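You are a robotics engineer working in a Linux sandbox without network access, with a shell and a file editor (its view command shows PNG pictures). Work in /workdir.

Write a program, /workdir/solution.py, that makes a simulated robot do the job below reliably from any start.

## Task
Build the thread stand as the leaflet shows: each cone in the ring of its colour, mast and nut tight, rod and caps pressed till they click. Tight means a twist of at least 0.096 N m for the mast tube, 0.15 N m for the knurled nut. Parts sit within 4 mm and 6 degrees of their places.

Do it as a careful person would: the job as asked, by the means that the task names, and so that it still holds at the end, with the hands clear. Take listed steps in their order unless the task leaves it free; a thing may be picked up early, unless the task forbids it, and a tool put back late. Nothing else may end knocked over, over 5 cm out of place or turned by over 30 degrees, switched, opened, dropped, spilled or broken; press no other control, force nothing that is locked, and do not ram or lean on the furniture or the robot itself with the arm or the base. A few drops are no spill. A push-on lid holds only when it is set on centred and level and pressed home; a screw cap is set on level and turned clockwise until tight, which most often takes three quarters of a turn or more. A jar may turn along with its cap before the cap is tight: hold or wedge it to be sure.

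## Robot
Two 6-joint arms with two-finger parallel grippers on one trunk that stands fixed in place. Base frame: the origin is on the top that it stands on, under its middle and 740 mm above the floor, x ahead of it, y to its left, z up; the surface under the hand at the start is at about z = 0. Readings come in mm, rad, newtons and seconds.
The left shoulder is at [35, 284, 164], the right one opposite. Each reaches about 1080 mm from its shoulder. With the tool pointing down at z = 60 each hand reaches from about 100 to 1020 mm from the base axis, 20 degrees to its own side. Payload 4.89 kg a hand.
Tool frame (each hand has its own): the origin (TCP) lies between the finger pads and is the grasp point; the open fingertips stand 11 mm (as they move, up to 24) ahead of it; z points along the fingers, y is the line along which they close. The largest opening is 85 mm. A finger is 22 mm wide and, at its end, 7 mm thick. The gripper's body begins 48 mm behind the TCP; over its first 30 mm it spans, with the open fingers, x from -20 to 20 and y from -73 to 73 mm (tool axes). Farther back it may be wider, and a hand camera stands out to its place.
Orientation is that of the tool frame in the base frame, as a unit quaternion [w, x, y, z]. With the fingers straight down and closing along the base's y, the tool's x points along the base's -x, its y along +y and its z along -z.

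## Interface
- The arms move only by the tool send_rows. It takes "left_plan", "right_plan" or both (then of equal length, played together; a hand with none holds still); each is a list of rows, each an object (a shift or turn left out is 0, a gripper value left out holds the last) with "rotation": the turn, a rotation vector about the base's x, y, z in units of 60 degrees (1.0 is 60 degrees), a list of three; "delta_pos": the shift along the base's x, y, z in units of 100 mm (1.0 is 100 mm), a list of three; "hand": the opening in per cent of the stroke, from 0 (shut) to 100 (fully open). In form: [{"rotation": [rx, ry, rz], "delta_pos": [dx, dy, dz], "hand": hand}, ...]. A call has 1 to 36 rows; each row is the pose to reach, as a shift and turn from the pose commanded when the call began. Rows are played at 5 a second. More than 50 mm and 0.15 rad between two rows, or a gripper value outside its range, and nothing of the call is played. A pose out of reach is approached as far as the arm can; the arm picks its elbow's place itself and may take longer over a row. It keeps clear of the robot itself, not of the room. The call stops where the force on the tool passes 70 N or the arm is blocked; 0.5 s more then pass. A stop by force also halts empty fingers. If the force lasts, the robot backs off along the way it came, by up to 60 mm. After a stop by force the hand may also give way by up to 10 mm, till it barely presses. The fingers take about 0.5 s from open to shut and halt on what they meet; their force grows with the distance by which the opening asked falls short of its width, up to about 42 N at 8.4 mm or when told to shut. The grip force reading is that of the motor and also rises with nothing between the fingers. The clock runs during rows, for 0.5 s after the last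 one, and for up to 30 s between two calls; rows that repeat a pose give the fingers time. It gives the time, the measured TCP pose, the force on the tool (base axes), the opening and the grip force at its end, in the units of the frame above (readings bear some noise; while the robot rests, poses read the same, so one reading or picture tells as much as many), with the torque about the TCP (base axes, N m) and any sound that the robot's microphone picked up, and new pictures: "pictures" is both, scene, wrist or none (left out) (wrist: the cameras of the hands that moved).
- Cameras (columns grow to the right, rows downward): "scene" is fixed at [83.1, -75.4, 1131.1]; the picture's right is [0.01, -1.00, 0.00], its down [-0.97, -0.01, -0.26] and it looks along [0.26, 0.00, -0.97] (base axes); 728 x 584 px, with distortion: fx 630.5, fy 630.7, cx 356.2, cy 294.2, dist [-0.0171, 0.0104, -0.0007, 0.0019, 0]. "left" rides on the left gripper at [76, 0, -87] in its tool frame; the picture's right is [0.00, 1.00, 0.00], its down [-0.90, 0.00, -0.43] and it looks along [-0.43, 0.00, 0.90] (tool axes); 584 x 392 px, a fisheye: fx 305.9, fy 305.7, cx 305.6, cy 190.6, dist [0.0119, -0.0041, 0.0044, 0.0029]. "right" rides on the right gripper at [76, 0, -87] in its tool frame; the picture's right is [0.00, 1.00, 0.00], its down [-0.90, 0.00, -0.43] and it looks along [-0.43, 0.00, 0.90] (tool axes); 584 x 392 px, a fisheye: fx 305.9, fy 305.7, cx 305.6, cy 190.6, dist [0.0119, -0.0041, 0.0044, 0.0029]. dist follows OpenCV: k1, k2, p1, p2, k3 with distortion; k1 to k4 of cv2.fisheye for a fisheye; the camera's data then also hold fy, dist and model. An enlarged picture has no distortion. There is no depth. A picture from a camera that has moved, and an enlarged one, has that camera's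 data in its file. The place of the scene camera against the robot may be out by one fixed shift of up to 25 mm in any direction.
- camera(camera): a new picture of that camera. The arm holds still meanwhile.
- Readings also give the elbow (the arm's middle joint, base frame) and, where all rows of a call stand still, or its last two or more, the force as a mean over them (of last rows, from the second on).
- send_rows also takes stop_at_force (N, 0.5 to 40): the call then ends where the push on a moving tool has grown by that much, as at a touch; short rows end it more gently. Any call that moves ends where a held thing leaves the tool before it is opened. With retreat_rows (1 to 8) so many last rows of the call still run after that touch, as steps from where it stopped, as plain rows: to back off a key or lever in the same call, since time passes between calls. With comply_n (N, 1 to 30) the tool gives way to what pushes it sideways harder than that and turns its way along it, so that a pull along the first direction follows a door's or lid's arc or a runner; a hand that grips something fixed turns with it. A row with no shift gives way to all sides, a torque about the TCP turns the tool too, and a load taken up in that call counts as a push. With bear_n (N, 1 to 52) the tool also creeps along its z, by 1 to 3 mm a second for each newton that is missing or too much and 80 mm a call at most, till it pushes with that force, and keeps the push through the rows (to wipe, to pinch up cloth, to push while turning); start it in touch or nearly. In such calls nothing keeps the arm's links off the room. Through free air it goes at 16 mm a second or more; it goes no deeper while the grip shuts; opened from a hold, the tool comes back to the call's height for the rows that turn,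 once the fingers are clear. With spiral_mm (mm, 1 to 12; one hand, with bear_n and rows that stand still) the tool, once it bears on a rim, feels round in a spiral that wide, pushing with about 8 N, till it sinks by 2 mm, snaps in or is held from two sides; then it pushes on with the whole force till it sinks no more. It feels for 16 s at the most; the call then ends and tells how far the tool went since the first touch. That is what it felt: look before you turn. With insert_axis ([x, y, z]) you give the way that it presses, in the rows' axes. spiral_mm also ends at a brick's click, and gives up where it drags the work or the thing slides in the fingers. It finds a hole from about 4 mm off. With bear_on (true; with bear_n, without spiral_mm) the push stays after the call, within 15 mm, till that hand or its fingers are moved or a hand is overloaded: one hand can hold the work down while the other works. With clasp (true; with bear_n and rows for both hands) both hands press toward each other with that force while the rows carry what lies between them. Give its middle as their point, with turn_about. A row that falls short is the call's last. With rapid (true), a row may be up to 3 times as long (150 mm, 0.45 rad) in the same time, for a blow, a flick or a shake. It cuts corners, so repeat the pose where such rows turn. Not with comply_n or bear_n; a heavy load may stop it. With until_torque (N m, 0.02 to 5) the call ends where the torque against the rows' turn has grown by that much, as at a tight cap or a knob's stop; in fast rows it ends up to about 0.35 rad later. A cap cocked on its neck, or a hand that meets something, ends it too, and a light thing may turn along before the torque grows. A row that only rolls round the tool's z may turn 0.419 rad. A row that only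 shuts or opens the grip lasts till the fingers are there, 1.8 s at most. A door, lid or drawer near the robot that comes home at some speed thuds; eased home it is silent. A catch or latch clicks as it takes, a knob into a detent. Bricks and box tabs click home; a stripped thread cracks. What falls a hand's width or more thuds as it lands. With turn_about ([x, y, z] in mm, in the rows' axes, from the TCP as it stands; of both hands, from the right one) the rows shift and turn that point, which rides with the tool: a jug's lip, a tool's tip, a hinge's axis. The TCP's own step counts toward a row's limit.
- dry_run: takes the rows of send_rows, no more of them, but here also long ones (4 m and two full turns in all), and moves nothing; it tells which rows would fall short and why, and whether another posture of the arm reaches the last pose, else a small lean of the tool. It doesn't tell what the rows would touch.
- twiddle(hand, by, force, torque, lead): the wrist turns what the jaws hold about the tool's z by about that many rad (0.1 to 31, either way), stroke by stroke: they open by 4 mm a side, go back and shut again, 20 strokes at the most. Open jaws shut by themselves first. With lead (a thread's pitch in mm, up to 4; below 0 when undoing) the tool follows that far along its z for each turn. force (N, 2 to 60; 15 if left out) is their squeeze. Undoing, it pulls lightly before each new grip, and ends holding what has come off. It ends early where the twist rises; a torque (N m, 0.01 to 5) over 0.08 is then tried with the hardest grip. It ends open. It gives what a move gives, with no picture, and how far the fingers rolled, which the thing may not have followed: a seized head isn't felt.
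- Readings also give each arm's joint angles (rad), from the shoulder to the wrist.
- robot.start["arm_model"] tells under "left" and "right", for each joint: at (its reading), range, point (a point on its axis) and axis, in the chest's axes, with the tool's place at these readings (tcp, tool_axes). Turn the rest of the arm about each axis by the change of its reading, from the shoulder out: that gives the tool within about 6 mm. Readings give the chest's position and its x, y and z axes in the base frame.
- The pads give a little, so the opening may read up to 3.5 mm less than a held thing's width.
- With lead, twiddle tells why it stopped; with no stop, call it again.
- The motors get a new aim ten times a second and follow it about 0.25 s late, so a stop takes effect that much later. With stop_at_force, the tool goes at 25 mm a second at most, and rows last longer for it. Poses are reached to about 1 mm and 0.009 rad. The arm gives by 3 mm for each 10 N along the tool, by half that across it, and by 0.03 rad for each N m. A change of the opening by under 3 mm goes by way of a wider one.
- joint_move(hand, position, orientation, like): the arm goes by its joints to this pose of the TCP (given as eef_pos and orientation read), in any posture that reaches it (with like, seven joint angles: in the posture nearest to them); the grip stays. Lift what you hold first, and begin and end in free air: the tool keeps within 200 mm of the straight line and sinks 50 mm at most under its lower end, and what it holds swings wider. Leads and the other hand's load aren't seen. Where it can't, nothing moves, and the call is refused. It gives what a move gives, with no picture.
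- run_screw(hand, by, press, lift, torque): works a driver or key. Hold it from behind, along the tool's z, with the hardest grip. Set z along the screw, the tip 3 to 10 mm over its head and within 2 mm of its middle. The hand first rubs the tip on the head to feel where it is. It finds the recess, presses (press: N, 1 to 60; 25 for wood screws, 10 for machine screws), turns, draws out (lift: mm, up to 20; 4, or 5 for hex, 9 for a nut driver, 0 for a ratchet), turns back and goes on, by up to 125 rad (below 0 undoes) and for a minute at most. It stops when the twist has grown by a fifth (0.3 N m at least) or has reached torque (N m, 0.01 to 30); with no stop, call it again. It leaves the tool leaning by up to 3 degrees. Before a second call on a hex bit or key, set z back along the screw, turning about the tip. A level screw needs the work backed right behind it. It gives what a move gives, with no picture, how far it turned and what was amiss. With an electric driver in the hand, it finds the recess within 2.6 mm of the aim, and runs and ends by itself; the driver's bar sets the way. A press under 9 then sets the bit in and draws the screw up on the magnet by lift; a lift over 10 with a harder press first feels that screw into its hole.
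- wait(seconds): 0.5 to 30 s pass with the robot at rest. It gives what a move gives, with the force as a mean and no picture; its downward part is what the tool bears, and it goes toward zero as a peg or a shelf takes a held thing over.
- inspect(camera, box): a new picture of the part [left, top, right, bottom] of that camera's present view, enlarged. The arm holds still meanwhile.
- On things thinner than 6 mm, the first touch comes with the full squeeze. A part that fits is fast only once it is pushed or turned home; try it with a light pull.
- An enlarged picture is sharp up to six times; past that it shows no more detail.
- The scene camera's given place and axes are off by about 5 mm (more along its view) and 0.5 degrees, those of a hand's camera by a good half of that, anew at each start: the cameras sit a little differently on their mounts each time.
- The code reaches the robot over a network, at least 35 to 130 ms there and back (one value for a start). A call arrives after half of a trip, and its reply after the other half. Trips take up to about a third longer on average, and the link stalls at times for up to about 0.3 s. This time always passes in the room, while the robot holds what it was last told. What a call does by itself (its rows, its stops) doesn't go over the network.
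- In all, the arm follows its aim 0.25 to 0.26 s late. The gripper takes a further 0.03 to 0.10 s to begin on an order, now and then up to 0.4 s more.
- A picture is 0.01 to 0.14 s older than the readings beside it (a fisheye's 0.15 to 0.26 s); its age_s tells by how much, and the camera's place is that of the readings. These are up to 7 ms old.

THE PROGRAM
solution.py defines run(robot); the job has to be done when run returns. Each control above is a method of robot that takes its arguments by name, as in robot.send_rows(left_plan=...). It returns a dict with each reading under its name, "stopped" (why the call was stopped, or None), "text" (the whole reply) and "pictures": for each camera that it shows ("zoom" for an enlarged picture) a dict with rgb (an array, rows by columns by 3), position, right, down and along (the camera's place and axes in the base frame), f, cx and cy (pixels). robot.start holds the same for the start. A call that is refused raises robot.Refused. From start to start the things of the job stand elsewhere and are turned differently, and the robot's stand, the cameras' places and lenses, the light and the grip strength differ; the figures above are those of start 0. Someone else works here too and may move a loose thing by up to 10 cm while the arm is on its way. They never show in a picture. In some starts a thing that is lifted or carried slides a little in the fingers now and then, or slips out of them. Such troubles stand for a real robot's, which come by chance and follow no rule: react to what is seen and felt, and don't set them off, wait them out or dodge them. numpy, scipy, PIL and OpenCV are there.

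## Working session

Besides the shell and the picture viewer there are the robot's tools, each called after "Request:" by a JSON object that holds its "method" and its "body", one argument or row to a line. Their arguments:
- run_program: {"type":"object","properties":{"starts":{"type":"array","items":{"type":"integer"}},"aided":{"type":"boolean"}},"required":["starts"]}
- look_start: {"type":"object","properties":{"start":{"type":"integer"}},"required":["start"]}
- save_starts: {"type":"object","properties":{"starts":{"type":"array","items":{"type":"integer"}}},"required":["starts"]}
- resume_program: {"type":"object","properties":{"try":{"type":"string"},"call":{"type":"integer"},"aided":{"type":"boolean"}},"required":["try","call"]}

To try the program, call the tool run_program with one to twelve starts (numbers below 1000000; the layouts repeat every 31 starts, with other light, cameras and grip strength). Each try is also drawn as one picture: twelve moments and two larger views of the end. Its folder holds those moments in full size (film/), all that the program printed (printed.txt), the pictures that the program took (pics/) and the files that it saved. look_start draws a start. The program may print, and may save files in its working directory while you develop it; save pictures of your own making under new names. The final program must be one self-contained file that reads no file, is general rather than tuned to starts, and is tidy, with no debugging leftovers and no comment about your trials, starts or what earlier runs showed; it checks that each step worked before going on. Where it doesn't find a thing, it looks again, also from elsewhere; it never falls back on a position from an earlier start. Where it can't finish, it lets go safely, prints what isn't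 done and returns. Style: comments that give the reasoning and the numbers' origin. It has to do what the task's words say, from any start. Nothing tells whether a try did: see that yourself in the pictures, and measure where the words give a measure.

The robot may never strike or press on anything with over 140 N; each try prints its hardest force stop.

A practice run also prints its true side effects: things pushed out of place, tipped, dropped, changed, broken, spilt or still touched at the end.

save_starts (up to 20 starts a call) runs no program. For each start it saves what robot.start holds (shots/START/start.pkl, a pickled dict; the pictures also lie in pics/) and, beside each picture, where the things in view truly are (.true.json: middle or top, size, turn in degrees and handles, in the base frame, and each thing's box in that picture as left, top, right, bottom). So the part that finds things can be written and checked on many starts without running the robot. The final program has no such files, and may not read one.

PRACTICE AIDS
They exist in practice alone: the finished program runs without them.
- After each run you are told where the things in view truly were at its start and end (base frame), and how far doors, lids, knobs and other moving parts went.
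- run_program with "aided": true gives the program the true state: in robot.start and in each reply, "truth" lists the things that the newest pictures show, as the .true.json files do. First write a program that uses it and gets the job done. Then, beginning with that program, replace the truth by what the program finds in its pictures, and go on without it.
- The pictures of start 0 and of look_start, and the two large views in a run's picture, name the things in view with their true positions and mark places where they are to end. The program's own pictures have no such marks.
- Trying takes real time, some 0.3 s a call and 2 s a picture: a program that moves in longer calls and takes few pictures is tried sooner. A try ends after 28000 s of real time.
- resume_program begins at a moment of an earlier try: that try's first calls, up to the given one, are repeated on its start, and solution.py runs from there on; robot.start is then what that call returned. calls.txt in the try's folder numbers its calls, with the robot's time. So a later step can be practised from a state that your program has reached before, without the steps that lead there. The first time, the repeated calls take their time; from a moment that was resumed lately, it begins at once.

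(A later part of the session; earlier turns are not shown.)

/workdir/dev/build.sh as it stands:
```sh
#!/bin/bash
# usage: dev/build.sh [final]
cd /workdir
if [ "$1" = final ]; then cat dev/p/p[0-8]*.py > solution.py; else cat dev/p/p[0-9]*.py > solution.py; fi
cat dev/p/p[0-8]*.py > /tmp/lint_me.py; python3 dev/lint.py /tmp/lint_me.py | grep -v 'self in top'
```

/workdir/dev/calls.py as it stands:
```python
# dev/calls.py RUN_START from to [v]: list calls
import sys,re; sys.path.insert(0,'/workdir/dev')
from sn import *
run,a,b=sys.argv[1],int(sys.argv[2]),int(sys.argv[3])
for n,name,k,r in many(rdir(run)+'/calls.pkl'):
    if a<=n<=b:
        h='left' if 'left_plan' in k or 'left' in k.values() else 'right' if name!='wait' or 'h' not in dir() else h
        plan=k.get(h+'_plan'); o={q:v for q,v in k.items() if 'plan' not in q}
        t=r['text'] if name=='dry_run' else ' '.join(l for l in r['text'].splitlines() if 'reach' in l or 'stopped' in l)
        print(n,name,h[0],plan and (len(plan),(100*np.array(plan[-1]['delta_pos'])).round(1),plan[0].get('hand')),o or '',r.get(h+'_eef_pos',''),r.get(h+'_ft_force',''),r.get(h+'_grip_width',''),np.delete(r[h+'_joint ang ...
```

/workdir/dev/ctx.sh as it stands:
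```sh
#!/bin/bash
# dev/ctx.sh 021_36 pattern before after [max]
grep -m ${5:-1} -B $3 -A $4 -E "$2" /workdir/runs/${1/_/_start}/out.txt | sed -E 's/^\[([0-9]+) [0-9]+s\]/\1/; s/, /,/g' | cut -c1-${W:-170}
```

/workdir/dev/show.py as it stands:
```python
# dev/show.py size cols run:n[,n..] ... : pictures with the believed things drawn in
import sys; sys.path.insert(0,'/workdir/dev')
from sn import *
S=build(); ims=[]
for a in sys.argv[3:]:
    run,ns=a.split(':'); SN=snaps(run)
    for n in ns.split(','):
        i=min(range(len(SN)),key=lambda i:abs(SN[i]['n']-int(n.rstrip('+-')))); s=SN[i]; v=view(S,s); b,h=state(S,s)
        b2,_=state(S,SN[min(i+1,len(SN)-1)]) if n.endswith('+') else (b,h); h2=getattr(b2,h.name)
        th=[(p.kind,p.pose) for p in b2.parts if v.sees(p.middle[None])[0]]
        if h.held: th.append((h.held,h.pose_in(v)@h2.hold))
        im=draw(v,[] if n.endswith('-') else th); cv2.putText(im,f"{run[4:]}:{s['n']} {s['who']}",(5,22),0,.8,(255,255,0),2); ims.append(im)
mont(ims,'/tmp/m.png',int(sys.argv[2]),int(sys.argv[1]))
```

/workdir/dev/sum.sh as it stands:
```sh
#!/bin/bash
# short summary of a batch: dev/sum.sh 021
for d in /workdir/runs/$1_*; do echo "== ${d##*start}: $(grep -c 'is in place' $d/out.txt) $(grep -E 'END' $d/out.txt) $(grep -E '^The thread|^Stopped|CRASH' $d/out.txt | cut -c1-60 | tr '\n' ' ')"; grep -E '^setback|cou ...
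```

```bash
cd /workdir; dev/sum.sh 028 | sed -E 's/\[[0-9]+ [0-9]+s\] STOPPED[^|]*\|//g'; grep -h PROBE runs/028_start139/out.txt runs/028_start140/out.txt | sed -E 's/np.float64//g; s/^\[[^]]*\] PROBE//' | cut -c1-100
```

```text
== 136: 20 [1168 1930s] END wall 3107 cpu 303 The thread stand is built. 
pad slipped out of the fingers|red cone slipped out of the fingers|nut slipped out of the fingers|nut slipped out of the fingers|fingers shut to 0 mm, not on the nut|
== 137: 0 [224 483s] END wall 1133 cpu 415 Stopped: nine attempts failed. Not in place: mast, pad, pad, 
mast slipped out of the fingers|3 mast is no longer where it was|fingers shut to 2 mm, not on the mast|2 mast has moved between two pictures|2 fingers shut to 3 mm, not on the mast|
== 138: 20 [965 1462s] END wall 2631 cpu 146 The thread stand is built. 

== 139: 20 [1270 2044s] END wall 3311 cpu 314 The thread stand is built. 
mast slipped out of the fingers|mast slipped out of the fingers|pad slipped out of the fingers|purple cone slipped out of the fingers|purple cone slipped out of the fingers|purple cone has moved between two pictures|cap is no longer where it was|
== 140: 20 [1018 1867s] END wall 3482 cpu 190 The thread stand is built. 

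== 141: 20 [1258 1928s] END wall 3137 cpu 202 The thread stand is built. 
yellow cone slipped out of the fingers|rod does not go on its pin|
== 142: 20 [1063 1710s] END wall 2836 cpu 248 The thread stand is built. 
yellow cone slipped out of the fingers|left hand was stopped on its way (stopped in row 3 (left hand): the ar|red cone slipped out of the fingers|cap has moved between two pictures|cap is no longer where it was|
== 143: 20 [972 1435s] END wall 2523 cpu 162 The thread stand is built. 
pad is no longer where it was|fingers shut to 33 mm, not on the holder|
== 146: 20 [996 1555s] END wall 2673 cpu 199 The thread stand is built. 
fingers shut to 48 mm, not on the pad|cap is not to be made out in the fingers|
== 148: 20 [1022 1555s] END wall 2691 cpu 157 The thread stand is built. 
holder slipped out of the fingers|
== 151: 20 [1093 1715s] END wall 2754 cpu 243 The thread stand is built. 
red cone slipped out of the fingers|purple cone slipped out of the fingers|2 cap is no longer where it was|guide is not home|nut slipped out of the fingers|
== 152: 17 [1042 1627s] END wall 2699 cpu 412 Stopped: nine attempts failed. Not in place: rod, guide, nut 
cap is no longer where it was|fingers shut to 11 mm, not on the cap|3 fingers shut to 0 mm, not on the rod|4 rod is no longer where it was|fingers shut to 0 mm, not on the rod|rod is no longer where it was|
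 mast free (-0.03, (-0.007), [0.6, 0.7, 0.9]) gripped (0.01, (-0.009), [-0.4, 0.0, 1.2])
 cmd 0.012 roll 0.007 M 0.22 [0.0, 0.2, 0.3]
 cmd 0.024 roll 0.018 M 0.31 [-0.1, 0.6, -0.2]
 nut free (-0.04, (0.408), [-0.6, 0.1, 0.2]) gripped (0.01, (0.408), [-1.1, 0.9, -0.1])
 cmd 0.012 roll -0.007 M 0.12 [-0.1, 0.2, 0.5]
 cmd 0.024 roll -0.015 M 0.14 [-0.6, 0.2, 0.5]
 cmd 0.036 roll -0.033 M 0.1 [0.0, 0.4, -0.4]
 cmd 0.048 roll -0.04 M 0.13 [0.3, -1.0, 0.5]
 cmd 0.06 roll -0.057 M 0.16 [0.2, 0.4, 0.7]
 cmd 0.072 roll -0.064 M 0.12 [0.6, 0.7, 0.1]
 cmd 0.084 roll -0.08 M 0.06 [-0.2, -1.5, 0.0]
 cmd 0.096 roll -0.089 M 0.11 [-0.1, -0.5, -0.3]
 cmd 0.108 roll -0.103 M 0.14 [0.5, -0.1, -0.4]
 cmd 0.12 roll -0.11 M 0.13 [0.3, 0.0, 2.5]
 cmd 0.132 roll -0.125 M 0.16 [0.5, 0.3, 0.8]
 cmd 0.144 roll -0.139 M 0.16 [-0.4, 0.8, -0.4]
 cmd 0.156 roll -0.146 M 0.15 [0.9, 0.6, -0.2]
 mast free (0.03, (-0.29), [0.1, -0.5, -0.2]) gripped (0.06, (-0.291), [0.7, -0.1, 0.9])
 cmd 0.012 roll 0.005 M 0.5 [0.7, 0.1, -0.2]
 nut free (0.0, (0.325), [0.6, -0.1, 0.1]) gripped (0.02, (0.325), [-1.3, -0.4, 0.1])
 cmd 0.012 roll -0.011 M 0.07 [-0.4, 0.2, -0.2]
 cmd 0.024 roll -0.021 M 0.11 [0.8, 0.7, -0.6]
 cmd 0.036 roll -0.037 M 0.05 [-0.2, -1.0, 0.3]
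 cmd 0.048 roll -0.044 M 0.09 [-0.6, 2.8, 0.5]
 cmd 0.06 roll -0.056 M 0.09 [0.0, 0.3, -0.5]
 cmd 0.072 roll -0.068 M 0.07 [0.2, -0.1, -0.1]
 cmd 0.084 roll -0.084 M 0.07 [-0.2, -0.1, -0.5]
 cmd 0.096 roll -0.093 M 0.06 [-0.3, 0.5, 0.0]
 cmd 0.108 roll -0.107 M -0.02 [0.6, 0.1, -0.4]
 cmd 0.12 roll -0.116 M 0.02 [0.7, 0.2, -4.5]
 cmd 0.132 roll -0.13 M 0.02 [-0.4, 0.0, -0.5]
 cmd 0.144 roll -0.137 M 0.0 [0.4, 2.9, -0.3]
 cmd 0.156 roll -0.154 M -0.03 [0.2, 0.4, -0.6]
```

```bash
cd /workdir; grep -n 'HEARD' runs/028_*/out.txt | grep -v 'snap\|thud' | cut -c1-100; grep -h PROBE runs/028_start141/out.txt | sed -E 's/np.float64//g; s/^\[[^]]*\] PROBE//' | cut -c1-100; for s in 139 140 141; do echo == $s; grep -n 'twiddle\|inspect_seat \(guide\|nut\|rod\)' runs/028_start$s/out.txt | cut -c1-150 | tail -9; done
```

```text
runs/028_start136/out.txt:506:[1156 1915s] HEARD pop Fz -0.8 -0.1
runs/028_start138/out.txt:396:[953 1446s] HEARD pop Fz -0.7 0.2
runs/028_start140/out.txt:385:[930 1296s] HEARD pop Fz -0.7 1.0
runs/028_start140/out.txt:430:[1006 1842s] HEARD pop Fz -0.9 0.4
runs/028_start143/out.txt:409:[958 1416s] HEARD pop Fz -0.9 0.1
 mast free (0.0, (-1.941), [0.0, -0.3, 0.3]) gripped (0.06, (-1.944), [0.6, -0.1, 0.1])
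 cmd 0.012 roll 0.01 M 0.27 [-0.3, 0.1, 1.1]
 nut free (-0.01, (0.089), [0.3, -0.6, -0.6]) gripped (-0.02, (0.089), [-0.4, -0.7, 0.0])
 cmd 0.012 roll -0.005 M 0.08 [0.4, 0.6, 0.6]
 cmd 0.024 roll -0.019 M 0.1 [-0.4, 0.4, 0.1]
 cmd 0.036 roll -0.035 M 0.08 [0.4, 0.1, -0.1]
 cmd 0.048 roll -0.04 M 0.14 [-0.4, 0.2, 0.6]
 cmd 0.06 roll -0.056 M 0.12 [-0.8, 0.0, 0.4]
 cmd 0.072 roll -0.072 M 0.11 [0.2, -1.0, -0.2]
 cmd 0.084 roll -0.077 M 0.1 [-0.3, 0.2, 0.7]
 cmd 0.096 roll -0.092 M 0.09 [0.1, -0.2, 0.8]
 cmd 0.108 roll -0.099 M 0.1 [-0.5, -0.3, -0.2]
 cmd 0.12 roll -0.115 M 0.14 [0.0, 0.3, -0.7]
 cmd 0.132 roll -0.127 M 0.11 [-0.7, -0.7, -0.4]
 cmd 0.144 roll -0.136 M 0.17 [-0.4, 0.3, 0.3]
 cmd 0.156 roll -0.152 M 0.17 [-0.5, -0.6, -1.1]
== 139
476:[1152 1724s] inspect_seat rod[342, 123, 203] t0 m0.96 m0.96 d[-0.2, -0.1, 0.1] yaw-1.5 
492:[1188 1767s] inspect_seat guide[341, 122, 247] t1 m0.86 m0.86 d[-0.6, 0.0, 1.0] yaw-0.7 
508:[1224 1853s] twiddle {'fingers rolled': 12.566, 'strokes': 5} z 285.8 M [-0.03, 0.03, 0.01]
509:[1225 1902s] twiddle {'fingers rolled': 12.566, 'strokes': 5} z 284.5 M [0.03, -0.02, 0.0]
510:[1226 1952s] twiddle {'fingers rolled': 12.566, 'strokes': 5} z 282.4 M [0.01, -0.03, 0.02]
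511:[1227 1974s] STOPPED twiddle the twist at the wrist rose to the torque asked for
512:[1227 1974s] twiddle {'fingers rolled': 0.035, 'strokes': 2} z 282.2 M [-0.02, -0.01, -0.03]
529:[1264 2024s] inspect_seat nut[341, 122, 261] t1 m0.92 m0.92 d[-0.2, -0.3, -0.3] yaw0.3 
532:[1268 2030s] inspect_seat guide[341, 121, 245] t0 m0.75 m0.75 d[-0.1, -0.1, 0.0] yaw-1.2 (cpu 13)
== 140
401:[953 1607s] twiddle {'fingers rolled': 12.566, 'strokes': 5} z 282.2 M [0.03, 0.01, -0.01]
403:[954 1654s] twiddle {'fingers rolled': 12.566, 'strokes': 5} z 281.5 M [0.02, -0.03, -0.01]
404:[955 1703s] twiddle {'fingers rolled': 12.566, 'strokes': 5} z 280.3 M [-0.02, -0.02, 0.02]
405:[956 1752s] twiddle {'fingers rolled': 12.566, 'strokes': 5} z 279.4 M [-0.03, 0.03, 0.0]
406:[957 1775s] STOPPED twiddle the twist at the wrist rose to the torque asked for
407:[957 1775s] twiddle {'fingers rolled': 1.466, 'strokes': 3} z 279.5 M [-0.01, -0.04, -0.05]
424:[993 1825s] inspect_seat nut[399, 121, 261] t1 m0.88 m0.88 d[-0.2, 0.0, -0.5] yaw-0.4 
427:[998 1831s] inspect_seat guide[399, 121, 245] t1 m0.80 m0.80 d[-0.3, -0.2, 0.1] yaw28.7 
434:[1016 1853s] inspect_seat guide[399, 121, 246] t1 m0.73 m0.73 d[-0.2, -0.0, 0.5] yaw1.1 (cpu 12)
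== 141
423:[1107 1587s] inspect_seat rod[385, 131, 202] t1 m0.87 m0.87 d[-0.4, -0.7, -0.6] yaw1.6 
440:[1145 1633s] inspect_seat guide[385, 131, 246] t1 m0.90 m0.90 d[0.1, -0.1, 0.5] yaw0.1 
463:[1212 1757s] twiddle {'fingers rolled': 12.566, 'strokes': 6} z 284.9 M [0.0, -0.01, -0.02]
464:[1213 1807s] twiddle {'fingers rolled': 12.566, 'strokes': 6} z 283.9 M [-0.01, 0.0, -0.01]
465:[1214 1857s] twiddle {'fingers rolled': 12.566, 'strokes': 6} z 282.0 M [0.02, 0.0, 0.02]
466:[1215 1869s] STOPPED twiddle the twist at the wrist rose to the torque asked for
467:[1215 1869s] twiddle {'fingers rolled': 0.035, 'strokes': 2} z 282.1 M [-0.01, 0.01, 0.01]
484:[1252 1919s] inspect_seat nut[385, 130, 260] t1 m0.87 m0.87 d[-0.2, 0.1, -1.5] yaw-2.4 
487:[1256 1924s] inspect_seat guide[385, 131, 245] t1 m0.85 m0.85 d[-0.1, 0.2, -0.5] yaw-0.8 
```

```bash
cd /workdir; cat > /tmp/tw.py <<'E'
import pickle,sys
def load(f):
    out=[]
    with open(f,'rb') as fh:
        while True:
            try: out.append(pickle.load(fh))
            except Exception: break
    return out
c=load('runs/028_start140/calls.pkl')
tw=[x for x in c if x[1]=='twiddle']
print(tw[-1][0], tw[-1][3]['text'])
n=tw[-1][0]
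for x in c[n-1:n+32]:
    r=x[3]
    print(x[0],x[1][:6],r.get('time'),r.get('left_moment'),r.get('left_ft_force'),r.get('left_grip_width'),r.get('left_grip_force'),r.get('left_eef_pos'))
E
python3 /tmp/tw.py
```

```text
957 time: 1774.8
left_eef_pos: [398.6, 122.2, 279.5]
left_orientation: [0.007, 0.046, 0.999, -0.006]
left_ft_force: [-0.2, 0.4, -0.1]
left_mean force: [0.16, -0.05, -0.07]
left_moment: [-0.01, -0.04, -0.05]
left_grip_width: 39.2
left_grip_force: 0.0
left_joint angles: [0.417, -0.143, 0.0, 1.88, 1.754, 1.566, 0.325]
left_elbow: [0.8, 437.0, 584.1]
right_eef_pos: [367.9, -438.4, 381.8]
right_orientation: [0.001, 0.249, 0.969, 0.0]
right_ft_force: [0.2, -0.4, -0.5]
right_mean force: [-0.07, -0.07, 0.01]
right_moment: [0.0, -0.03, 0.0]
right_grip_width: 84.7
right_grip_force: 0.1
right_joint angles: [-0.508, -0.503, 0.0, 1.848, 1.347, 1.571, -0.007]
right_elbow: [-113.4, -314.9, 538.2]
chest position: [0.1, 0.1, 163.9]
chest axes: [[1.0, 0.0, 0.0], [0.0, 1.0, 0.0], [0.0, 0.0, 1.0]]
fingers rolled: 1.466
strokes: 3
stopped: the twist at the wrist rose to the torque asked for
957 twiddl 1774.8 [-0.01, -0.04, -0.05] [-0.2, 0.4, -0.1] 39.2 0.0 [398.6, 122.2, 279.5]
958 wait 1776.9 [-0.01, -0.02, 0.0] [0.6, -0.1, 0.1] 39.2 0.0 [398.6, 122.2, 279.5]
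959 send_r 1777.9 [0.04, -0.03, 0.01] [-0.5, -0.3, 1.4] 27.5 41.5 [398.6, 122.2, 279.7]
960 wait 1780.0 [0.02, -0.01, 0.02] [-1.3, -0.4, 0.1] 27.5 41.5 [398.6, 122.2, 279.7]
961 send_r 1780.8 [0.0, -0.02, 0.09] [0.7, 0.9, -0.8] 27.5 42.0 [398.6, 122.2, 279.7]
962 wait 1782.9 [-0.15, 0.0, 0.07] [-0.4, 0.2, -0.2] 27.5 41.9 [398.6, 122.2, 279.7]
963 send_r 1783.8 [-0.03, 0.0, 0.19] [-0.4, -0.2, 0.0] 27.5 42.2 [398.6, 122.3, 279.7]
964 wait 1785.9 [-0.06, 0.0, 0.11] [0.8, 0.7, -0.6] 27.5 42.1 [398.6, 122.3, 279.7]
965 send_r 1786.7 [-0.06, -0.01, 0.11] [-1.0, -0.4, -0.1] 27.5 41.2 [398.6, 122.1, 279.7]
966 wait 1788.8 [-0.09, -0.01, 0.05] [-0.2, -1.0, 0.3] 27.5 41.9 [398.6, 122.1, 279.7]
967 send_r 1789.6 [0.04, 0.0, 0.12] [-1.4, 3.5, -0.1] 27.5 41.3 [398.7, 121.7, 279.7]
968 wait 1791.7 [-0.03, 0.07, 0.09] [-0.6, 2.8, 0.5] 27.5 42.0 [398.7, 121.7, 279.6]
969 send_r 1792.5 [-0.02, 0.01, 0.12] [0.1, 0.2, 0.1] 27.3 41.8 [398.6, 122.1, 279.6]
970 wait 1794.6 [-0.03, 0.0, 0.09] [0.0, 0.3, -0.5] 27.3 41.6 [398.6, 122.0, 279.6]
971 send_r 1795.4 [0.03, 0.01, 0.12] [-1.3, -0.8, -0.1] 27.3 41.4 [398.5, 122.2, 279.6]
972 wait 1797.5 [-0.07, -0.02, 0.07] [0.2, -0.1, -0.1] 27.3 42.0 [398.6, 122.2, 279.6]
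973 send_r 1798.3 [0.03, 0.02, 0.1] [-0.4, 0.2, 0.0] 27.3 41.5 [398.4, 122.3, 279.6]
974 wait 1800.4 [-0.04, 0.01, 0.07] [-0.2, -0.1, -0.5] 27.3 41.8 [398.4, 122.3, 279.6]
975 send_r 1801.2 [-0.01, 0.04, 0.09] [-0.8, 0.0, -0.6] 27.3 41.2 [398.3, 122.3, 279.6]
976 wait 1803.3 [-0.1, -0.02, 0.06] [-0.3, 0.5, 0.0] 27.3 42.2 [398.3, 122.3, 279.6]
977 send_r 1804.8 [-0.05, 0.02, 0.03] [0.7, 0.1, 0.2] 27.3 42.1 [398.4, 122.1, 279.7]
978 wait 1806.9 [-0.08, 0.01, -0.02] [0.6, 0.1, -0.4] 27.3 41.7 [398.4, 122.1, 279.7]
979 send_r 1807.7 [0.03, -0.01, 0.05] [0.1, 0.9, -3.7] 26.5 41.2 [398.3, 122.2, 279.7]
980 wait 1809.8 [-0.01, 0.03, 0.02] [0.7, 0.2, -4.5] 26.5 41.9 [398.4, 122.1, 279.7]
981 send_r 1810.6 [0.04, 0.02, 0.03] [0.6, -0.5, -0.5] 26.5 41.9 [398.6, 122.2, 279.8]
982 wait 1812.7 [0.01, 0.01, 0.02] [-0.4, 0.0, -0.5] 26.5 41.7 [398.5, 122.2, 279.8]
983 send_r 1813.5 [0.09, 0.02, 0.0] [0.1, 2.7, 0.3] 26.5 41.7 [398.8, 121.7, 279.8]
984 wait 1815.6 [-0.02, 0.0, 0.0] [0.4, 2.9, -0.3] 26.5 41.4 [398.8, 121.7, 279.8]
985 send_r 1816.4 [0.04, -0.02, -0.03] [-0.7, 0.7, 0.8] 26.5 41.7 [398.9, 121.8, 279.8]
986 wait 1818.5 [0.0, 0.02, -0.03] [0.2, 0.4, -0.6] 26.5 42.4 [398.8, 121.9, 279.8]
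987 send_r 1820.3 [0.03, 0.0, 0.02] [0.9, 0.2, 0.2] 38.6 0.0 [398.7, 121.6, 280.0]
988 send_r 1821.1 [-0.03, -0.01, -0.01] [-0.6, -0.3, 0.3] 38.6 0.1 [398.7, 121.6, 280.1]
989 send_r 1822.3 [-0.01, 0.01, -0.01] [-0.1, 0.3, -0.9] 38.6 0.0 [398.4, 121.6, 329.3]
```

```bash
cd /workdir; W=150 dev/ctx.sh 028_140 "930 1296s. HEARD pop" 16 14 1; python3 dev/calls.py 028_140 926 934 | cut -c1-200; cat dev/resume.py
```

```text
888 line F8 free short[1.7,-0.3,0.7] F[0.3,0.0,0.1] 
890 close_on nut w28.1 off[1.7,-0.3,0.6] F[-0.1,1.2,-0.3] 
894 measure_hold m0.91 foot[-2.3,-0.7,31.8] d[1.2,-0.7,0.5] axis[11.8,0.7] 
897 line F5 touch short[0.3,0.2,1.6] F[0.2,0.1,-0.4] foot z8.6 w28.1 
899 set_down nut[426,309,17] t0 m0.70 
899 plan_grasp nut left c1 lean0 open46 direct=True 
903 take_in nut[426,308,16] t0 m0.82 
903 plan_grasp nut left c1 lean0 open46 direct=True 
907 pin_down nut[426,308,16] t0 m0.83 d[0.1,0.0,-0.0] 
907 plan_grasp nut left c0 lean0 open46 direct=True 
911 line F8 free short[0.5,-0.2,-0.4] F[-0.2,-0.2,-1.0] 
913 close_on nut w27.4 off[0.5,-0.3,-0.4] F[-0.1,-0.7,-0.9] 
920 measure_hold m0.89 foot[0.7,-0.8,28.3] d[0.2,-0.8,0.0] axis[-0.9,1.4] 
921 fit_base 1v s0.99 d[0.5,0.4,-0.1] 
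922 measure_pin place 4 d[-0.5,0.2,-0.0] 
926 line F4 touch short[0.6,-0.6,7.0] F[-0.4,-0.2,0.9] foot z262.3 w27.4 
930 HEARD pop Fz -0.7 1.0
930 line F4 touch short[1.1,0.5,6.5] F[-0.4,-0.6,-0.7] foot z260.8 w27.4 
934 line F4 touch short[0.4,-0.2,3.9] F[0.2,0.8,0.5] foot z258.2 w27.4 
934 peck nut True foot-top[0.5,-1.1,-5.1] 
935 line F5 touch short[0.5,-0.3,6.0] F[-0.2,0.0,0.6] foot z258.2 w27.4 
936 twiddle {'fingers rolled': 12.566,'strokes': 6} z 287.1 M [-0.02,0.0,-0.02]
937 twiddle {'fingers rolled': 12.566,'strokes': 6} z 288.0 M [0.02,-0.03,-0.01]
938 twiddle {'fingers rolled': 12.566,'strokes': 6} z 288.1 M [-0.03,0.02,0.0]
939 twiddle {'fingers rolled': 12.566,'strokes': 6} z 288.6 M [0.0,0.02,-0.01]
940 twiddle {'fingers rolled': 12.566,'strokes': 6} z 289.0 M [-0.01,-0.04,0.05]
940 screw False 
946 fit_base 1v s0.94 d[0.1,-0.2,0.3] 
946 inspect_seat nut[401,123,261] t2 m0.67 m0.67 d[2.0,1.3,-0.5] yaw0.2 
949 line F8 free short[-0.4,0.3,0.7] F[-0.3,0.0,-0.8] 
951 close_on nut w26.0 off[-0.5,0.3,0.9] F[-1.5,-0.3,0.5] 
926 send_rows l (5, array([  0.1,   0.2, -13.6]), None) {'stop_at_force': 4} [403.8, 123.1, 290.6] [-0.4, -0.2, 0.9] 27.4  stopped in row 4 (left hand): the force on the tool changed by as much as was
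927 send_rows l (1, array([0., 0., 5.]), None)  [403.7, 123.0, 295.8] [0.2, 0.1, -0.1] 27.4  
928 send_rows l (1, array([-3.3, -2.9,  1. ]), None)  [401.8, 120.4, 297.7] [0.5, 0.2, -0.4] 27.4  
929 wait l None {'seconds': 0.5} [401.9, 120.4, 297.7] [-0.4, -0.1, 0.1] 27.4  
930 send_rows l (5, array([ -0.7,   0.1, -14.4]), None) {'stop_at_force': 4} [401.0, 121.1, 289.1] [-0.4, -0.6, -0.7] 27.4  stopped in row 4 (left hand): the force on the tool changed by as much as wa
931 send_rows l (1, array([0., 0., 5.]), None)  [400.7, 122.0, 294.7] [0.1, -0.5, -0.5] 27.4  
932 send_rows l (1, array([-0.6, -0.2,  2.4]), None)  [400.0, 120.9, 297.5] [-0.8, -0.3, -1.8] 27.4  
933 wait l None {'seconds': 0.5} [400.0, 120.9, 297.5] [0.6, 0.9, -0.8] 27.4  
934 send_rows l (5, array([ -0.1,  -0.2, -14.3]), None) {'stop_at_force': 4} [400.0, 120.1, 286.5] [0.2, 0.8, 0.5] 27.4  stopped in row 5 (left hand): the force on the tool changed by as much as was a
# dev/resume.py RUN CALL body.py : builds solution.py that restores the state of the last snapshot <= CALL and runs body(b)
import sys,subprocess,base64,zlib; sys.path.insert(0,'/workdir/dev')
from sn import *
run,n,body=sys.argv[1],int(sys.argv[2]),sys.argv[3]
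s=[s for s in many(rdir(run)+'/snaps.pkl') if s['n']<=n][-1]
start=pickle.load(open(rdir(run)+'/start.pkl','rb'))
pics={h:dict(start['pictures'][h],rgb=np.zeros_like(start['pictures'][h]['rgb'])) for h in ('left','right')}
readings={}
for c in many(rdir(run)+'/calls.pkl'):
    if c[0]<=n: readings.update({k:v for k,v in c[3].items() if k.startswith(('left_','right_'))})
s={k:s[k] for k in ('hands','bench','stand','parts','to_do','n')}; s.update(pics=pics,readings=readings,exact=s['n']==n)
subprocess.run('/workdir/dev/build.sh')
open('/workdir/solution.py','a').write(f'''

import base64 as _b64, zlib as _z
_S = _pickle.loads(_z.decompress(_b64.b64decode({base64.b64encode(zlib.compress(pickle.dumps(s)))!r})))
_TESTS = {{}}


def _true(word):
    return [(t['centre'], t['yaw'], t['tilt']) for t in _G['truth'] or [] if word in t['name']]


{open(body).read()}

def _run(robot):
    robot.start = dict(_S['readings'], **robot.start)
    robot.start['pictures'] = _S['pics']
    _pickle.dump(robot.start, open('start.pkl', 'wb'))
    b = Builder(robot); K = {{k.name: k for k in ORDER}}
    for h in b.hands:
        h.__dict__.update(_S['hands'][h.name]); h.held = h.held and K[h.held]
        if not _S['exact']: h.aim = h.pose
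    b.bench = Bench(_S['bench']['middle'][:2])
    b.bench.stand = Stand(_S['stand'][0]); b.stand.colours = _S['stand'][1]; b.stand.on_pins = [(K[k], p) for k, p in _S['stand'][2]]
    b.parts = [Part(K[k], p, m) for k, p, m in _S['parts']]; b.to_do = [K[k] for k in _S['to_do']]
    body(b)


def _inject(robot):
    pass
''')
print('state of call',s['n'])
```

```bash
cd /workdir; grep -n HEARD runs/028_start140/out.txt | tail -5; W=210 dev/ctx.sh 028_152 "not on the rod" 9 12 1; W=260 dev/ctx.sh 028_142 "stopped on its way" 9 6 1; grep -n 'setback' runs/028_start152/out.txt | tail -9
```

```text
338:[824 1152s] HEARD snap Fz -0.2 -0.3
385:[930 1296s] HEARD pop Fz -0.7 1.0
402:[954 1654s] HEARD snap Fz 0.2 -0.4
430:[1006 1842s] HEARD pop Fz -0.9 0.4
431:[1009 1846s] HEARD snap Fz 3.5 0.0
930 plan_grasp rod left c88 lean15 open26 direct=True 
930 plan_grasp rod left c88 lean15 open26 direct=True 
930 plan_grasp rod left c88 lean15 open26 direct=True 
935 take_in nut[457,474,12] t12 m0.80; rod[462,550,10] t89 m0.68 (cpu 5)
935 plan_grasp rod left c102 lean20 open26 direct=True 
939 pin_down rod[462,550,8] t91 m0.76 d[0.0,-0.4,-1.4] 
939 plan_grasp None 
939 plan_makeshift rod left c39 lean14 open21 direct=False MAKESHIFT 
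944 line F8 free short[0.5,0.6,-0.2] F[-0.2,-0.9,-0.4] 
setback: the fingers shut to 0 mm,not on the rod
948 plan_grasp None 
948 plan_grasp None 
948 plan_grasp None 
948 plan_grasp None 
948 plan_grasp None 
948 plan_grasp None 
948 plan_grasp None 
948 plan_grasp None 
948 plan_makeshift rod left c41 lean14 open21 direct=False MAKESHIFT 
953 take_in nut[457,474,11] t13 m0.80; rod[462,550,10] t89 m0.68 (cpu 5)
953 plan_grasp rod left c99 lean9 open26 direct=True 
957 pin_down rod[462,551,10] t90 m0.72 d[0.1,0.6,0.6] 
103 plan_grasp yellow cone left c18 lean30 open66 direct=False 
107 line F8 free short[-1.3,-0.3,-0.5] F[-0.6,0.3,-0.2] 
109 close_on yellow cone w45.3 off[-1.3,-0.4,-0.5] F[0.0,-0.2,1.0] 
111 STOPPED send_rows stopped in row 7 (left hand): the held thing left the tool; the commanded pose is now the measured one
setback: the yellow cone slipped out of the fingers
112 search missing ['yellow cone'] 
112 plan_grasp mast right c4 lean0 open38 direct=True 
114 STOPPED send_rows stopped in row 18 (left hand): the arm was blocked (upper arm on something outside); the commanded pose is now the measured one
116 STOPPED send_rows stopped in row 3 (left hand): the arm was blocked (upper arm on something outside); the commanded pose is now the measured one
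setback: the left hand was stopped on its way (stopped in row 3 (left hand): the arm was blocked (upper arm on something outside); the commanded pose is now the measured one)
116 plan_grasp mast right c5 lean0 open38 direct=True 
121 take_in mast[469,-363,83] t1 m0.87; rod[468,-293,69] t2 m0.82; cap[598,-309,9] t0 m0.80 
121 plan_grasp mast right c3 lean1 open38 direct=True 
125 pin_down mast[467,-364,83] t0 m0.88 d[-1.4,-0.3,0.2] 
125 plan_grasp mast right c3 lean0 open38 direct=True 
129 line F8 free short[-0.9,-0.5,-2.0] F[0.5,-0.1,0.5] 
391:setback: the fingers shut to 0 mm, not on the rod
406:setback: the fingers shut to 0 mm, not on the rod
416:setback: the fingers shut to 0 mm, not on the rod
422:setback: the rod is no longer where it was
430:setback: the rod is no longer where it was
438:setback: the rod is no longer where it was
446:setback: the rod is no longer where it was
458:setback: the fingers shut to 0 mm, not on the rod
464:setback: the rod is no longer where it was
```

```bash
cd /workdir; grep -n 'rod\[' runs/028_start152/out.txt | sed -E 's/^([0-9]+:\[[0-9]+) .*(rod\[[^;]*).*/\1 \2/' | head -30; grep -n 'search\|find_bench' runs/028_start152/out.txt | cut -c1-100; python3 dev/calls.py 028_142 106 118 | cut -c1-150; grep -n 'yellow cone\[' runs/028_start142/out.txt | sed -E 's/^([0-9]+:\[[0-9]+) .*(yellow cone\[[^;]*).*/\1 \2/' | head -12
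```

```text
18:[98 rod[376, -129, 69] t2 m0.63 
379:[930 rod[462, 553, 10] t88 m0.76 (cpu 7)
385:[935 rod[462, 550, 10] t89 m0.68 (cpu 5)
387:[939 rod[462, 550, 8] t91 m0.76 d[0.0, -0.4, -1.4] 
401:[953 rod[462, 550, 10] t89 m0.68 (cpu 5)
403:[957 rod[462, 551, 10] t90 m0.72 d[0.1, 0.6, 0.6] 
411:[969 rod[464, 551, 10] t89 m0.76 (cpu 5)
413:[974 rod[464, 552, 10] t90 m0.70 d[0.0, 0.2, 0.1] 
423:[991 rod[466, 551, 10] t88 m0.74 (cpu 7)
431:[1001 rod[466, 554, 11] t89 m0.76 (cpu 6)
439:[1009 rod[465, 550, 10] t88 m0.68 (cpu 6)
447:[1017 rod[465, 549, 10] t87 m0.73 (cpu 7)
453:[1021 rod[469, 551, 12] t87 m0.72 (cpu 5)
455:[1025 rod[468, 550, 16] t88 m0.65 d[-0.2, -0.6, 4.7] 
2:[14 25s] find_bench [315.0, 180.0, 0.0] 
11:[65 80s] find_bench [312.0, 180.0, 0.0] 
60:[206 284s] search missing ['mast', 'pad', 'rod'] (cpu 65)
71:[237 370s] search missing ['rod'] (cpu 43)
380:[930 1364s] search missing [] (cpu 15)
424:[991 1498s] search missing [] (cpu 7)
432:[1001 1525s] search missing [] (cpu 7)
440:[1009 1549s] search missing [] (cpu 7)
448:[1017 1572s] search missing [] (cpu 7)
106 dry_run l (7, array([-16.4,  29.3, -58.5]), None)      every row is in reach
107 send_rows l (14, array([-16.1,  28.7, -57.4]), None) {'stop_at_force': 8} [169.2, 317.0, 82.8] [-0.6, 0.3, -0.2] 66.6  
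108 send_rows l (1, array([0., 0., 0.]), 46.470588235294116)  [169.2, 316.9, 82.8] [0.0, 0.6, 0.5] 45.3  
109 send_rows l (1, array([0., 0., 0.]), 0.0)  [169.2, 316.9, 82.8] [0.0, -0.2, 1.0] 45.3  
110 dry_run l (5, array([  0. ,   0. , 118.7]), None)      every row is in reach
111 send_rows l (7, array([  0. ,   0. , 118.7]), None)  [170.9, 316.9, 201.7] [-1.1, -0.6, 0.6] 0.0  stopped in row 7 (left hand): the held thing lef
112 send_rows l (1, array([0., 0., 0.]), 67.41176470588235)  [170.9, 316.9, 201.6] [-0.5, -0.3, 0.0] 57.4  
113 dry_run l (18, array([152.5, 265.2, 179.1]), None)      every row is in reach
114 send_rows l (18, array([152.5, 265.2, 179.1]), None)  [326.1, 564.4, 370.8] [0.7, -0.3, -0.4] 57.4  stopped in row 18 (left hand): the arm was blo
115 dry_run l (3, array([-2.7, 17.7, 10. ]), None)      every row is in reach
116 send_rows l (3, array([-2.7, 17.7, 10. ]), None)  [325.0, 575.9, 377.9] [0.0, -0.8, -1.2] 57.4  stopped in row 3 (left hand): the arm was blocked 
117 dry_run r (12, array([111.3, 208. , -69.3]), None)      every row is in reach
118 send_rows r (12, array([111.3, 208. , -69.3]), 100.0)  [435.2, -370.4, 307.6] [0.0, -0.5, 0.2] 85.3  
3:[14 yellow cone[167, 323, 51] t2 m0.76
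4:[14 yellow cone[169, 322, 51] t2 m0.72
12:[66 yellow cone[168, 321, 53] t1 m0.80
14:[75 yellow cone[167, 321, 50] t0 m0.84
15:[79 yellow cone[167, 322, 50] t0 m0.83 
20:[99 yellow cone[168, 322, 50] t0 m0.92 
22:[103 yellow cone[168, 322, 49] t0 m0.83 d[0.2, 0.1, -1.1] 
272:[654 yellow cone[223, 298, 56] t0 m0.68
275:[658 yellow cone[222, 299, 50] t0 m0.91 
277:[662 yellow cone[222, 299, 50] t0 m0.87 d[0.0, 0.0, -0.0] 
288:[688 yellow cone[331, 97, 78] t0 m0.86 m0.86 d[-0.6, -0.4, -0.2] yaw-0.2 
```

```bash
cd /workdir; cat dev/p/p4_find.py
```

```text
# --------------------------------------------------------------- finding things

def find_bench(views):
    """Place the bench by its two grey trays, which are far less red than the wood round them."""
    cell = 3.0
    local = level_grid((0, 0), (174, 465), cell, 0)[..., :2]
    outside = (np.abs(np.abs(local) - [0, Bench.TRAY_ASIDE]) - (Bench.TRAY_HALF - 4)).max(-1)  # a 4 mm wooden rim
    pattern = (np.clip(outside / cell, -1, 1) * (np.abs(outside) < 24)).astype(np.float32)
    pattern[pattern > 0] *= -pattern[pattern < 0].sum() / pattern[pattern > 0].sum()
    score = 0
    for view in views:
        grid, colours, seen = view.plan((390, 0), (390, 900), cell, TRAY_TOP)
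        warmth = log_colours(colours) @ [2, 0, -1]
        sides = np.clip((warmth - np.percentile(warmth[seen], (8, 70)).mean()) / 0.2, -1, 1) * seen
        score = score + cv2.filter2D(sides, -1, pattern, borderType=cv2.BORDER_CONSTANT) / np.abs(pattern).sum()
    return Bench(grid.reshape(-1, 3)[np.argmax(score), :2]) if score.max() > 0.4 else None


def spots(view, kind):
    """Pixels at the middle of spots of the kind's colour and size, the clearest first."""
    zoom = min(1.0, 0.4 / view.scale(view.on_level(view.size / 2, kind.spot[2])))
    scale = zoom * view.scale(view.on_level(view.size / 2, kind.spot[2]))
    small = likeness(cv2.resize(view.rgb, None, fx=zoom, fy=zoom, interpolation=cv2.INTER_AREA), kind.colour)
    inside, outside = [cv2.GaussianBlur(small, (0, 0), share * kind.radius * scale) for share in (0.5, 0.15)]
    beyond = (min(kind.span, 2.1 * kind.radius) + 8) * scale
    around = [ndimage.shift(outside, way[:2] * beyond, order=0, mode='nearest') for way in circle(10)]
    contrast = inside - np.sort(around, 0)[-4]  # a neighbour may fill three of the ten directions
    peaks = (contrast == ndimage.maximum_filter(contrast, int(1.5 * kind.radius * scale))) & (contrast > 0.17)
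    return (np.argwhere(peaks)[np.argsort(-contrast[peaks]), ::-1] + 0.5) / zoom - 0.5


def sweep(shape, view, seeds, reach):
    """Slide each seed pose over the table to where the picture's edges run as the shape's do; the best first."""
    level = np.median(shape.edges(view, seeds[0]).points[:, 2])
    places = np.array([carry(seed, shape.middle)[0, :2] for seed in seeds])
    room = int(shape.span) + 30
    grid, colours, seen = view.plan((places.min(0) + places.max(0)) / 2, np.ptp(places, axis=0) / 2 + reach + room,
                                    1.0, level)
    # Directions are doubled, so that the two senses of an edge count alike.
    along_x, along_y = np.gradient(cv2.GaussianBlur(log_colours(colours), (0, 0), 0.7), axis=(0, 1))
    field = ((along_x + 1j * along_y) ** 2).sum(-1)
    field *= seen / (np.abs(field) + 0.003)
    field = cv2.GaussianBlur(np.dstack([field.real, field.imag]).astype(np.float32), (0, 0), 0.8)
    found = []
    for seed, place in zip(seeds, places):
        edges = shape.edges(view, seed)
        points, beside = [view.on_level(view.project(edges.points + out), level)[:, :2] for out in (0, edges.normals)]
        doubled = (unit(beside - points) @ [1, 1j]) ** 2 * edges.lengths / edges.lengths.sum()
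        pattern = np.zeros((2 * room + 1, 2 * room + 1, 2), np.float32)
        np.add.at(pattern, tuple(np.clip(np.rint(points - place).astype(int) + room, 0, 2 * room).T),
                  np.c_[doubled.real, doubled.imag])
        x, y = np.maximum(np.rint(place - grid[0, 0, :2] - reach - room).astype(int), 0)
        scores = cv2.matchTemplate(field[x:, y:][:2 * (reach + room), :2 * (reach + room)], pattern, cv2.TM_CCORR)
        if abs(seed[2, 2]) < 0.2:  # a long straight rim fits a lying part too, but just as well a bit farther along
            widened, along = ndimage.maximum_filter(scores, 3), 0.7 * shape.span * seed[:2, 2]
            scores -= 0.7 * np.maximum(*[ndimage.shift(widened, way * along, order=0, cval=0.5) for way in (1, -1)])
        i, j = np.unravel_index(np.argmax(scores), scores.shape)
        found.append((scores.max(), shifted(seed, np.r_[grid[x + i + room, y + j + room, :2] - place, 0])))
    return [pose for score, pose in sorted(found, key=lambda entry: -entry[0]) if score > 0.12]


def fit_base(views, pose, solids, reach, calibrate=None):
    """The base's pose from its rings and spindles, and the least support that one of the views gives it."""
    prior = frame(pose[:3, 3] * [1, 1, 0], about(2, np.arctan2(pose[1, 0], pose[0, 0])))
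    doubt = (50, 50, 5, 0.003, 0.003, 1) if calibrate else (50, 50, 1, 0.005, 0.005, 1)
    pose = fit(BASE, views, prior, np.geomspace(reach, 3, 4), prior, doubt, 'ring', calibrate, solids)
    pose = fit(BASE, views, pose, (2, 1.5, 1, 0.7), prior, doubt, None, calibrate, solids)
    return pose, min(borne_out * (in_sight > 0.08) for borne_out, in_sight in
                     (support(BASE, view, pose, solids) for view in views))


def ring_colours(view, pose):
    """The order of the four colours round the base that fits the picture best."""
    seen = view.sees(carry(pose, RINGS))
    names = [[colour_name(rgb) for rgb in ring[shown]] for ring, shown in zip(view.colours(carry(pose, RINGS)), seen)]
    return max(itertools.permutations(COLOURS),
               key=lambda order: sum(np.sqrt(ring.count(colour)) for ring, colour in zip(names, order)))


def loose_doubt(kind, pose, bench):
    """A loose part may lie anywhere, but its height and tilt are known, unless it lies or spans an edge."""
    upward = np.abs(pose[2, :3])
    play = 0.6 if upward[2] > 0.99 and bench.even(pose[:3, 3], kind.sprawl + 10) else 3.0
    lever = kind.sprawl if upward[2] > 0.5 else np.array([kind.span, kind.span, kind.sprawl])
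    return np.r_[1 / (upward / play + 0.02), 1 / ((1 - upward) * lever / play + 1)]


def close_fit(kind, views, pose, prior, doubt, solids=()):
    """The last, fine part of a fit. Ribs and wires, 2 mm thick, catch only from near: they get several starts."""
    reaches = (1.3, 1.3) if kind.wires else (3, 2, 1.3)
    spins = np.arange(-2, 3) * 3.3 / kind.sprawl * (0.5 if kind.wires else 1) if kind.period else [0.0]
    options = [(fit(kind, views, pose @ spun, reaches, prior @ spun, doubt, solids=solids), prior @ spun)
               for spun in frame(axes=about(2, spins))]
    pose, prior = max(options, key=lambda option: len(options) > 1 and support(kind, views[-1], option[0])[0])
    return fit(kind, views, pose, (1.3, 0.8, 0.6), prior, doubt, solids=solids)


def has_colour(kind, view, pose):
    edges = kind.edges(view, pose)
    edges = pick_edges(edges, (edges.paint > 0) & view.sees(edges.points))
    if len(edges.points) < 4:
        return not kind.colour
    inside, outside = [view.colours(edges.points + out * edges.normals) for out in (-2.5, 2.5)]
    name = colour_name(np.median(inside, 0))
    right = name in ('grey', 'wood') if kind.colour in ('black', 'white') else name == kind.colour
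    return right and np.median(likeness(inside, kind.colour) - likeness(outside, kind.colour)) > 0.08


def find_kind(kind, view, bench, solids, fallen=False, last_seen=None):
    """The parts of a kind that a view shows; `fallen` also looks for ones that are not upright."""
    found = []
    spins = frame(axes=about(2, np.arange(0, kind.period or 0.1, 0.16)))

    def judge(pose, prior):
        pose = close_fit(kind, [view], pose, prior, loose_doubt(kind, prior, bench))
        borne_out, in_sight = support(kind, view, pose, solids)
        bottom = carry(pose, kind.points)[:, 2].min()
        enough = 0.6
        if kind in (MAST, ROD) and pose[2, 2] < 0.9:
            # From afar it shows but faintly. Unlike a tray's rim, it fits worse when slid along itself.
            enough = max(0.6 if view.scale(pose[:3, 3]) > 1.6 else 0.42,
                         *(support(kind, view, pose @ frame(way * UP))[0] + 0.15 for way in (-45, 45)))
        if borne_out > enough and in_sight > 0.55 and -9 < bottom < BASE_TOP + 18 and has_colour(kind, view, pose):
            # Seen from one side, a flat part also fits fairly well when tilted: upright has the benefit.
            found.append(Part(kind, pose, borne_out * in_sight ** 0.3 - 0.07 * (pose[2, 2] < 0.995)))
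        return borne_out

    def resting_at(pixel, tilt, heading):
        spot = carry(kind.resting(0 * UP, tilt, heading), kind.spot)[0]
        level = bench.level(view.on_level(pixel, spot[2]))
        return kind.resting(view.on_level(pixel, level + spot[2]) - spot, tilt, heading)

    def settle_on(pixel, tilts, headings):
        """Judge the two resting poses that, drawn to a spot's outline, match it best."""
        options = []
        for tilt, heading in itertools.product(tilts, headings):
            prior = resting_at(pixel, tilt, heading)
            pose = fit(kind, [view], prior, kind.span * np.array([0.5, 0.3, 0.15, 0.1]), prior,
                       loose_doubt(kind, prior, bench), kind.colour)
            options.append((outline_match(kind, view, pose), pose, prior))
        options.sort(key=lambda option: -option[0])
        return max([judge(pose, prior) for match, pose, prior in options[:2] if match > 0.5], default=0.0)

    def sweep_twice(seeds, reach, turns):
        for rough in sweep(kind, view, seeds, reach)[:8]:
            middle = carry(rough, kind.middle)[0]
            if bench.level(middle) == BASE_TOP:  # the seeds lie lower than that
                rough = shifted(rough, (view.eye - middle) * (BASE_TOP - TRAY_TOP / 2) / (view.eye - middle)[2])
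            finer = turned_about(rough, carry(rough, kind.middle)[0], about(2, turns))
            for pose in sweep(kind, view, finer, 12 if rough[2, 2] > 0.9 else 60)[:1]:
                if judge(pose, pose) > 0.85:
                    return

    def doubtful():
        return not any(part.merit > 0.75 for part in found)

    if last_seen is not None:
        for pose in sweep(kind, view, last_seen @ spins, 15)[:1]:
            judge(pose, pose)
    if not kind.colour:  # bare metal mirrors its surroundings and is known by its edges alone
        if kind is not GUIDE and view.sees(bench.block(kind.name)[None] + UP * kind.height)[0]:
            sweep_twice([kind.resting(bench.block(kind.name))], 25, [0.0])
        if kind is GUIDE or (fallen and doubtful()):
            centre = view.on_level(view.size / 2, TRAY_TOP / 2)
            sweep_twice([kind.resting(centre, sum(kind.fallen), heading)
                         for heading in np.arange(0, kind.period or 2 * np.pi, 0.06)],
                        min(280, int(0.55 * view.size[0] / view.scale(centre))), np.linspace(-0.06, 0.06, 9))
        if kind is not GUIDE and fallen and not found:  # the tray may have been moved, with the block on it
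            places = level_grid(bench.block(kind.name)[:2], (100, 100), 50, TRAY_TOP).reshape(-1, 3)
            sweep_twice([kind.resting(place) for place in places], 27, [0.0])
        return distinct(found)[:1]
    headings = np.arange(10) * np.pi / 5
    for rank, pixel in enumerate(spots(view, kind)):
        place = view.on_level(pixel, kind.spot[2] / 2)
        names = map(colour_name, view.colours(place + 0.6 * kind.radius * circle(8)))
        if not (bench.holds(place, -20) and view.sees(place[None])[0]) or (
                kind.colour in COLOURS and kind.colour not in names):
            continue
        best = settle_on(pixel, [0.0], [0.0])
        if 0.4 < best < 0.85:  # it may lean on an edge
            best = max(best, settle_on(pixel, [0.3], headings))
        if best < 0.75 and (fallen or kind in CONES.values()):
            best = max(best, settle_on(pixel, kind.fallen, headings))
        if fallen and best < 0.75 and (best > 0.4 or rank == 0):  # shadows spoil its outline: go by all edges
            for tilt in (0.0, 0.2, 0.4, *kind.fallen):
                seeds = [resting_at(pixel, tilt, heading) @ spin
                         for heading in np.arange(16 if 0 < tilt < 3 else 1) * np.pi / 8 for spin in spins]
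                for pose in sweep(kind, view, seeds, 15)[:2 if len(seeds) > 8 else 1]:
                    judge(pose, pose)
    return found


def distinct(parts):
    """Of parts that claim the same place, keep the best."""
    kept = []
    for part in sorted(parts, key=lambda part: -part.merit):
        if all(norm(part.middle - other.middle) > 0.7 * (part.kind.radius + other.kind.radius)
               and other.distance(part.middle) > 0 for other in kept):
            kept.append(part)
    return kept


def best_fit(kind, views, starts, doubt, solids=(), good=0.88):
    """Fit from one start after the other until the views bear the result out well."""
    best = Part(kind, starts[0], 0.0)
    for start in starts:
        # A cone's windings offer many false edges, so its coloured outline is sought first.
        pose = fit(kind, views, start, (7, 4) * (kind in CONES.values()), start, doubt, kind.colour, solids=solids)
        pose = close_fit(kind, views, pose, start, doubt, solids)
        supports = [support(kind, view, pose, solids)[0] for view in views]
        merit = (min(supports) + np.mean(supports)) / 2
        if merit > best.merit + 0.02:
            best = Part(kind, pose, merit)
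        if best.merit > good:
            break
    return best
```

```bash
cd /workdir; sed -n '55,75p' runs/028_start152/out.txt | cut -c1-150; python3 dev/show.py 560 3 028_152:98,237,930,935,939,1001
```

```text
[186 253s] take_in teal cone[188, 537, 57] t0 m0.83; red cone[300, 447, 60] t1 m0.80; yellow cone[232, 638, 51] t11 m0.77; pad[202, 439, 12] t10 m0.57
[190 262s] take_in holder[422, 148, 22] t0 m0.94 
[196 272s] take_in holder[204, -178, 31] t0 m0.91 
[201 278s] take_in cap[622, -138, 13] t0 m0.86 
[206 284s] take_in  
[206 284s] search missing ['mast', 'pad', 'rod'] (cpu 65)
[206 284s] plan_grasp cap left c60 lean21 open38 direct=False 
[206 284s] plan_grasp cap left c60 lean21 open38 direct=False 
[206 284s] plan_grasp cap left c60 lean21 open38 direct=False 
[213 304s] take_in pad[113, 247, 6] t1 m0.78 (cpu 6)
setback: the cap is no longer where it was
[217 313s] take_in pad[112, 248, 6] t1 m0.92; holder[422, 151, 19] t0 m0.90; purple cone[426, 278, 50] t0 m0.79; pad[205, 446, 13] t9 m0.74; red cone[
[221 325s] take_in pad[355, 363, 14] t5 m0.92; nut[460, 479, 8] t13 m0.86; red cone[299, 447, 58] t0 m0.85; teal cone[188, 539, 57] t0 m0.80; yellow c
[226 341s] take_in pad[114, 247, 6] t1 m0.85 (cpu 7)
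[230 354s] take_in teal cone[189, 538, 58] t1 m0.83; pad[204, 443, 14] t4 m0.81; yellow cone[234, 639, 53] t12 m0.76 (cpu 9)
[237 370s] take_in cap[275, -289, 9] t1 m0.94; holder[203, -178, 27] t0 m0.93; guide[383, -7, 14] t0 m0.92; holder[451, -286, 19] t0 m0.91; mast[411, 
[237 370s] search missing ['rod'] (cpu 43)
[237 370s] plan_grasp mast left c8 lean2 open38 direct=True 
[244 388s] take_in cap[274, -287, 9] t0 m0.84; holder[366, -115, 27] t0 m0.83; mast[409, -184, 83] t1 m0.81; holder[450, -285, 19] t0 m0.80 
[244 388s] plan_grasp mast left c1 lean1 open38 direct=True 
[249 395s] pin_down mast[409, -184, 82] t0 m0.79 d[-0.3, 0.7, -0.7] 
```

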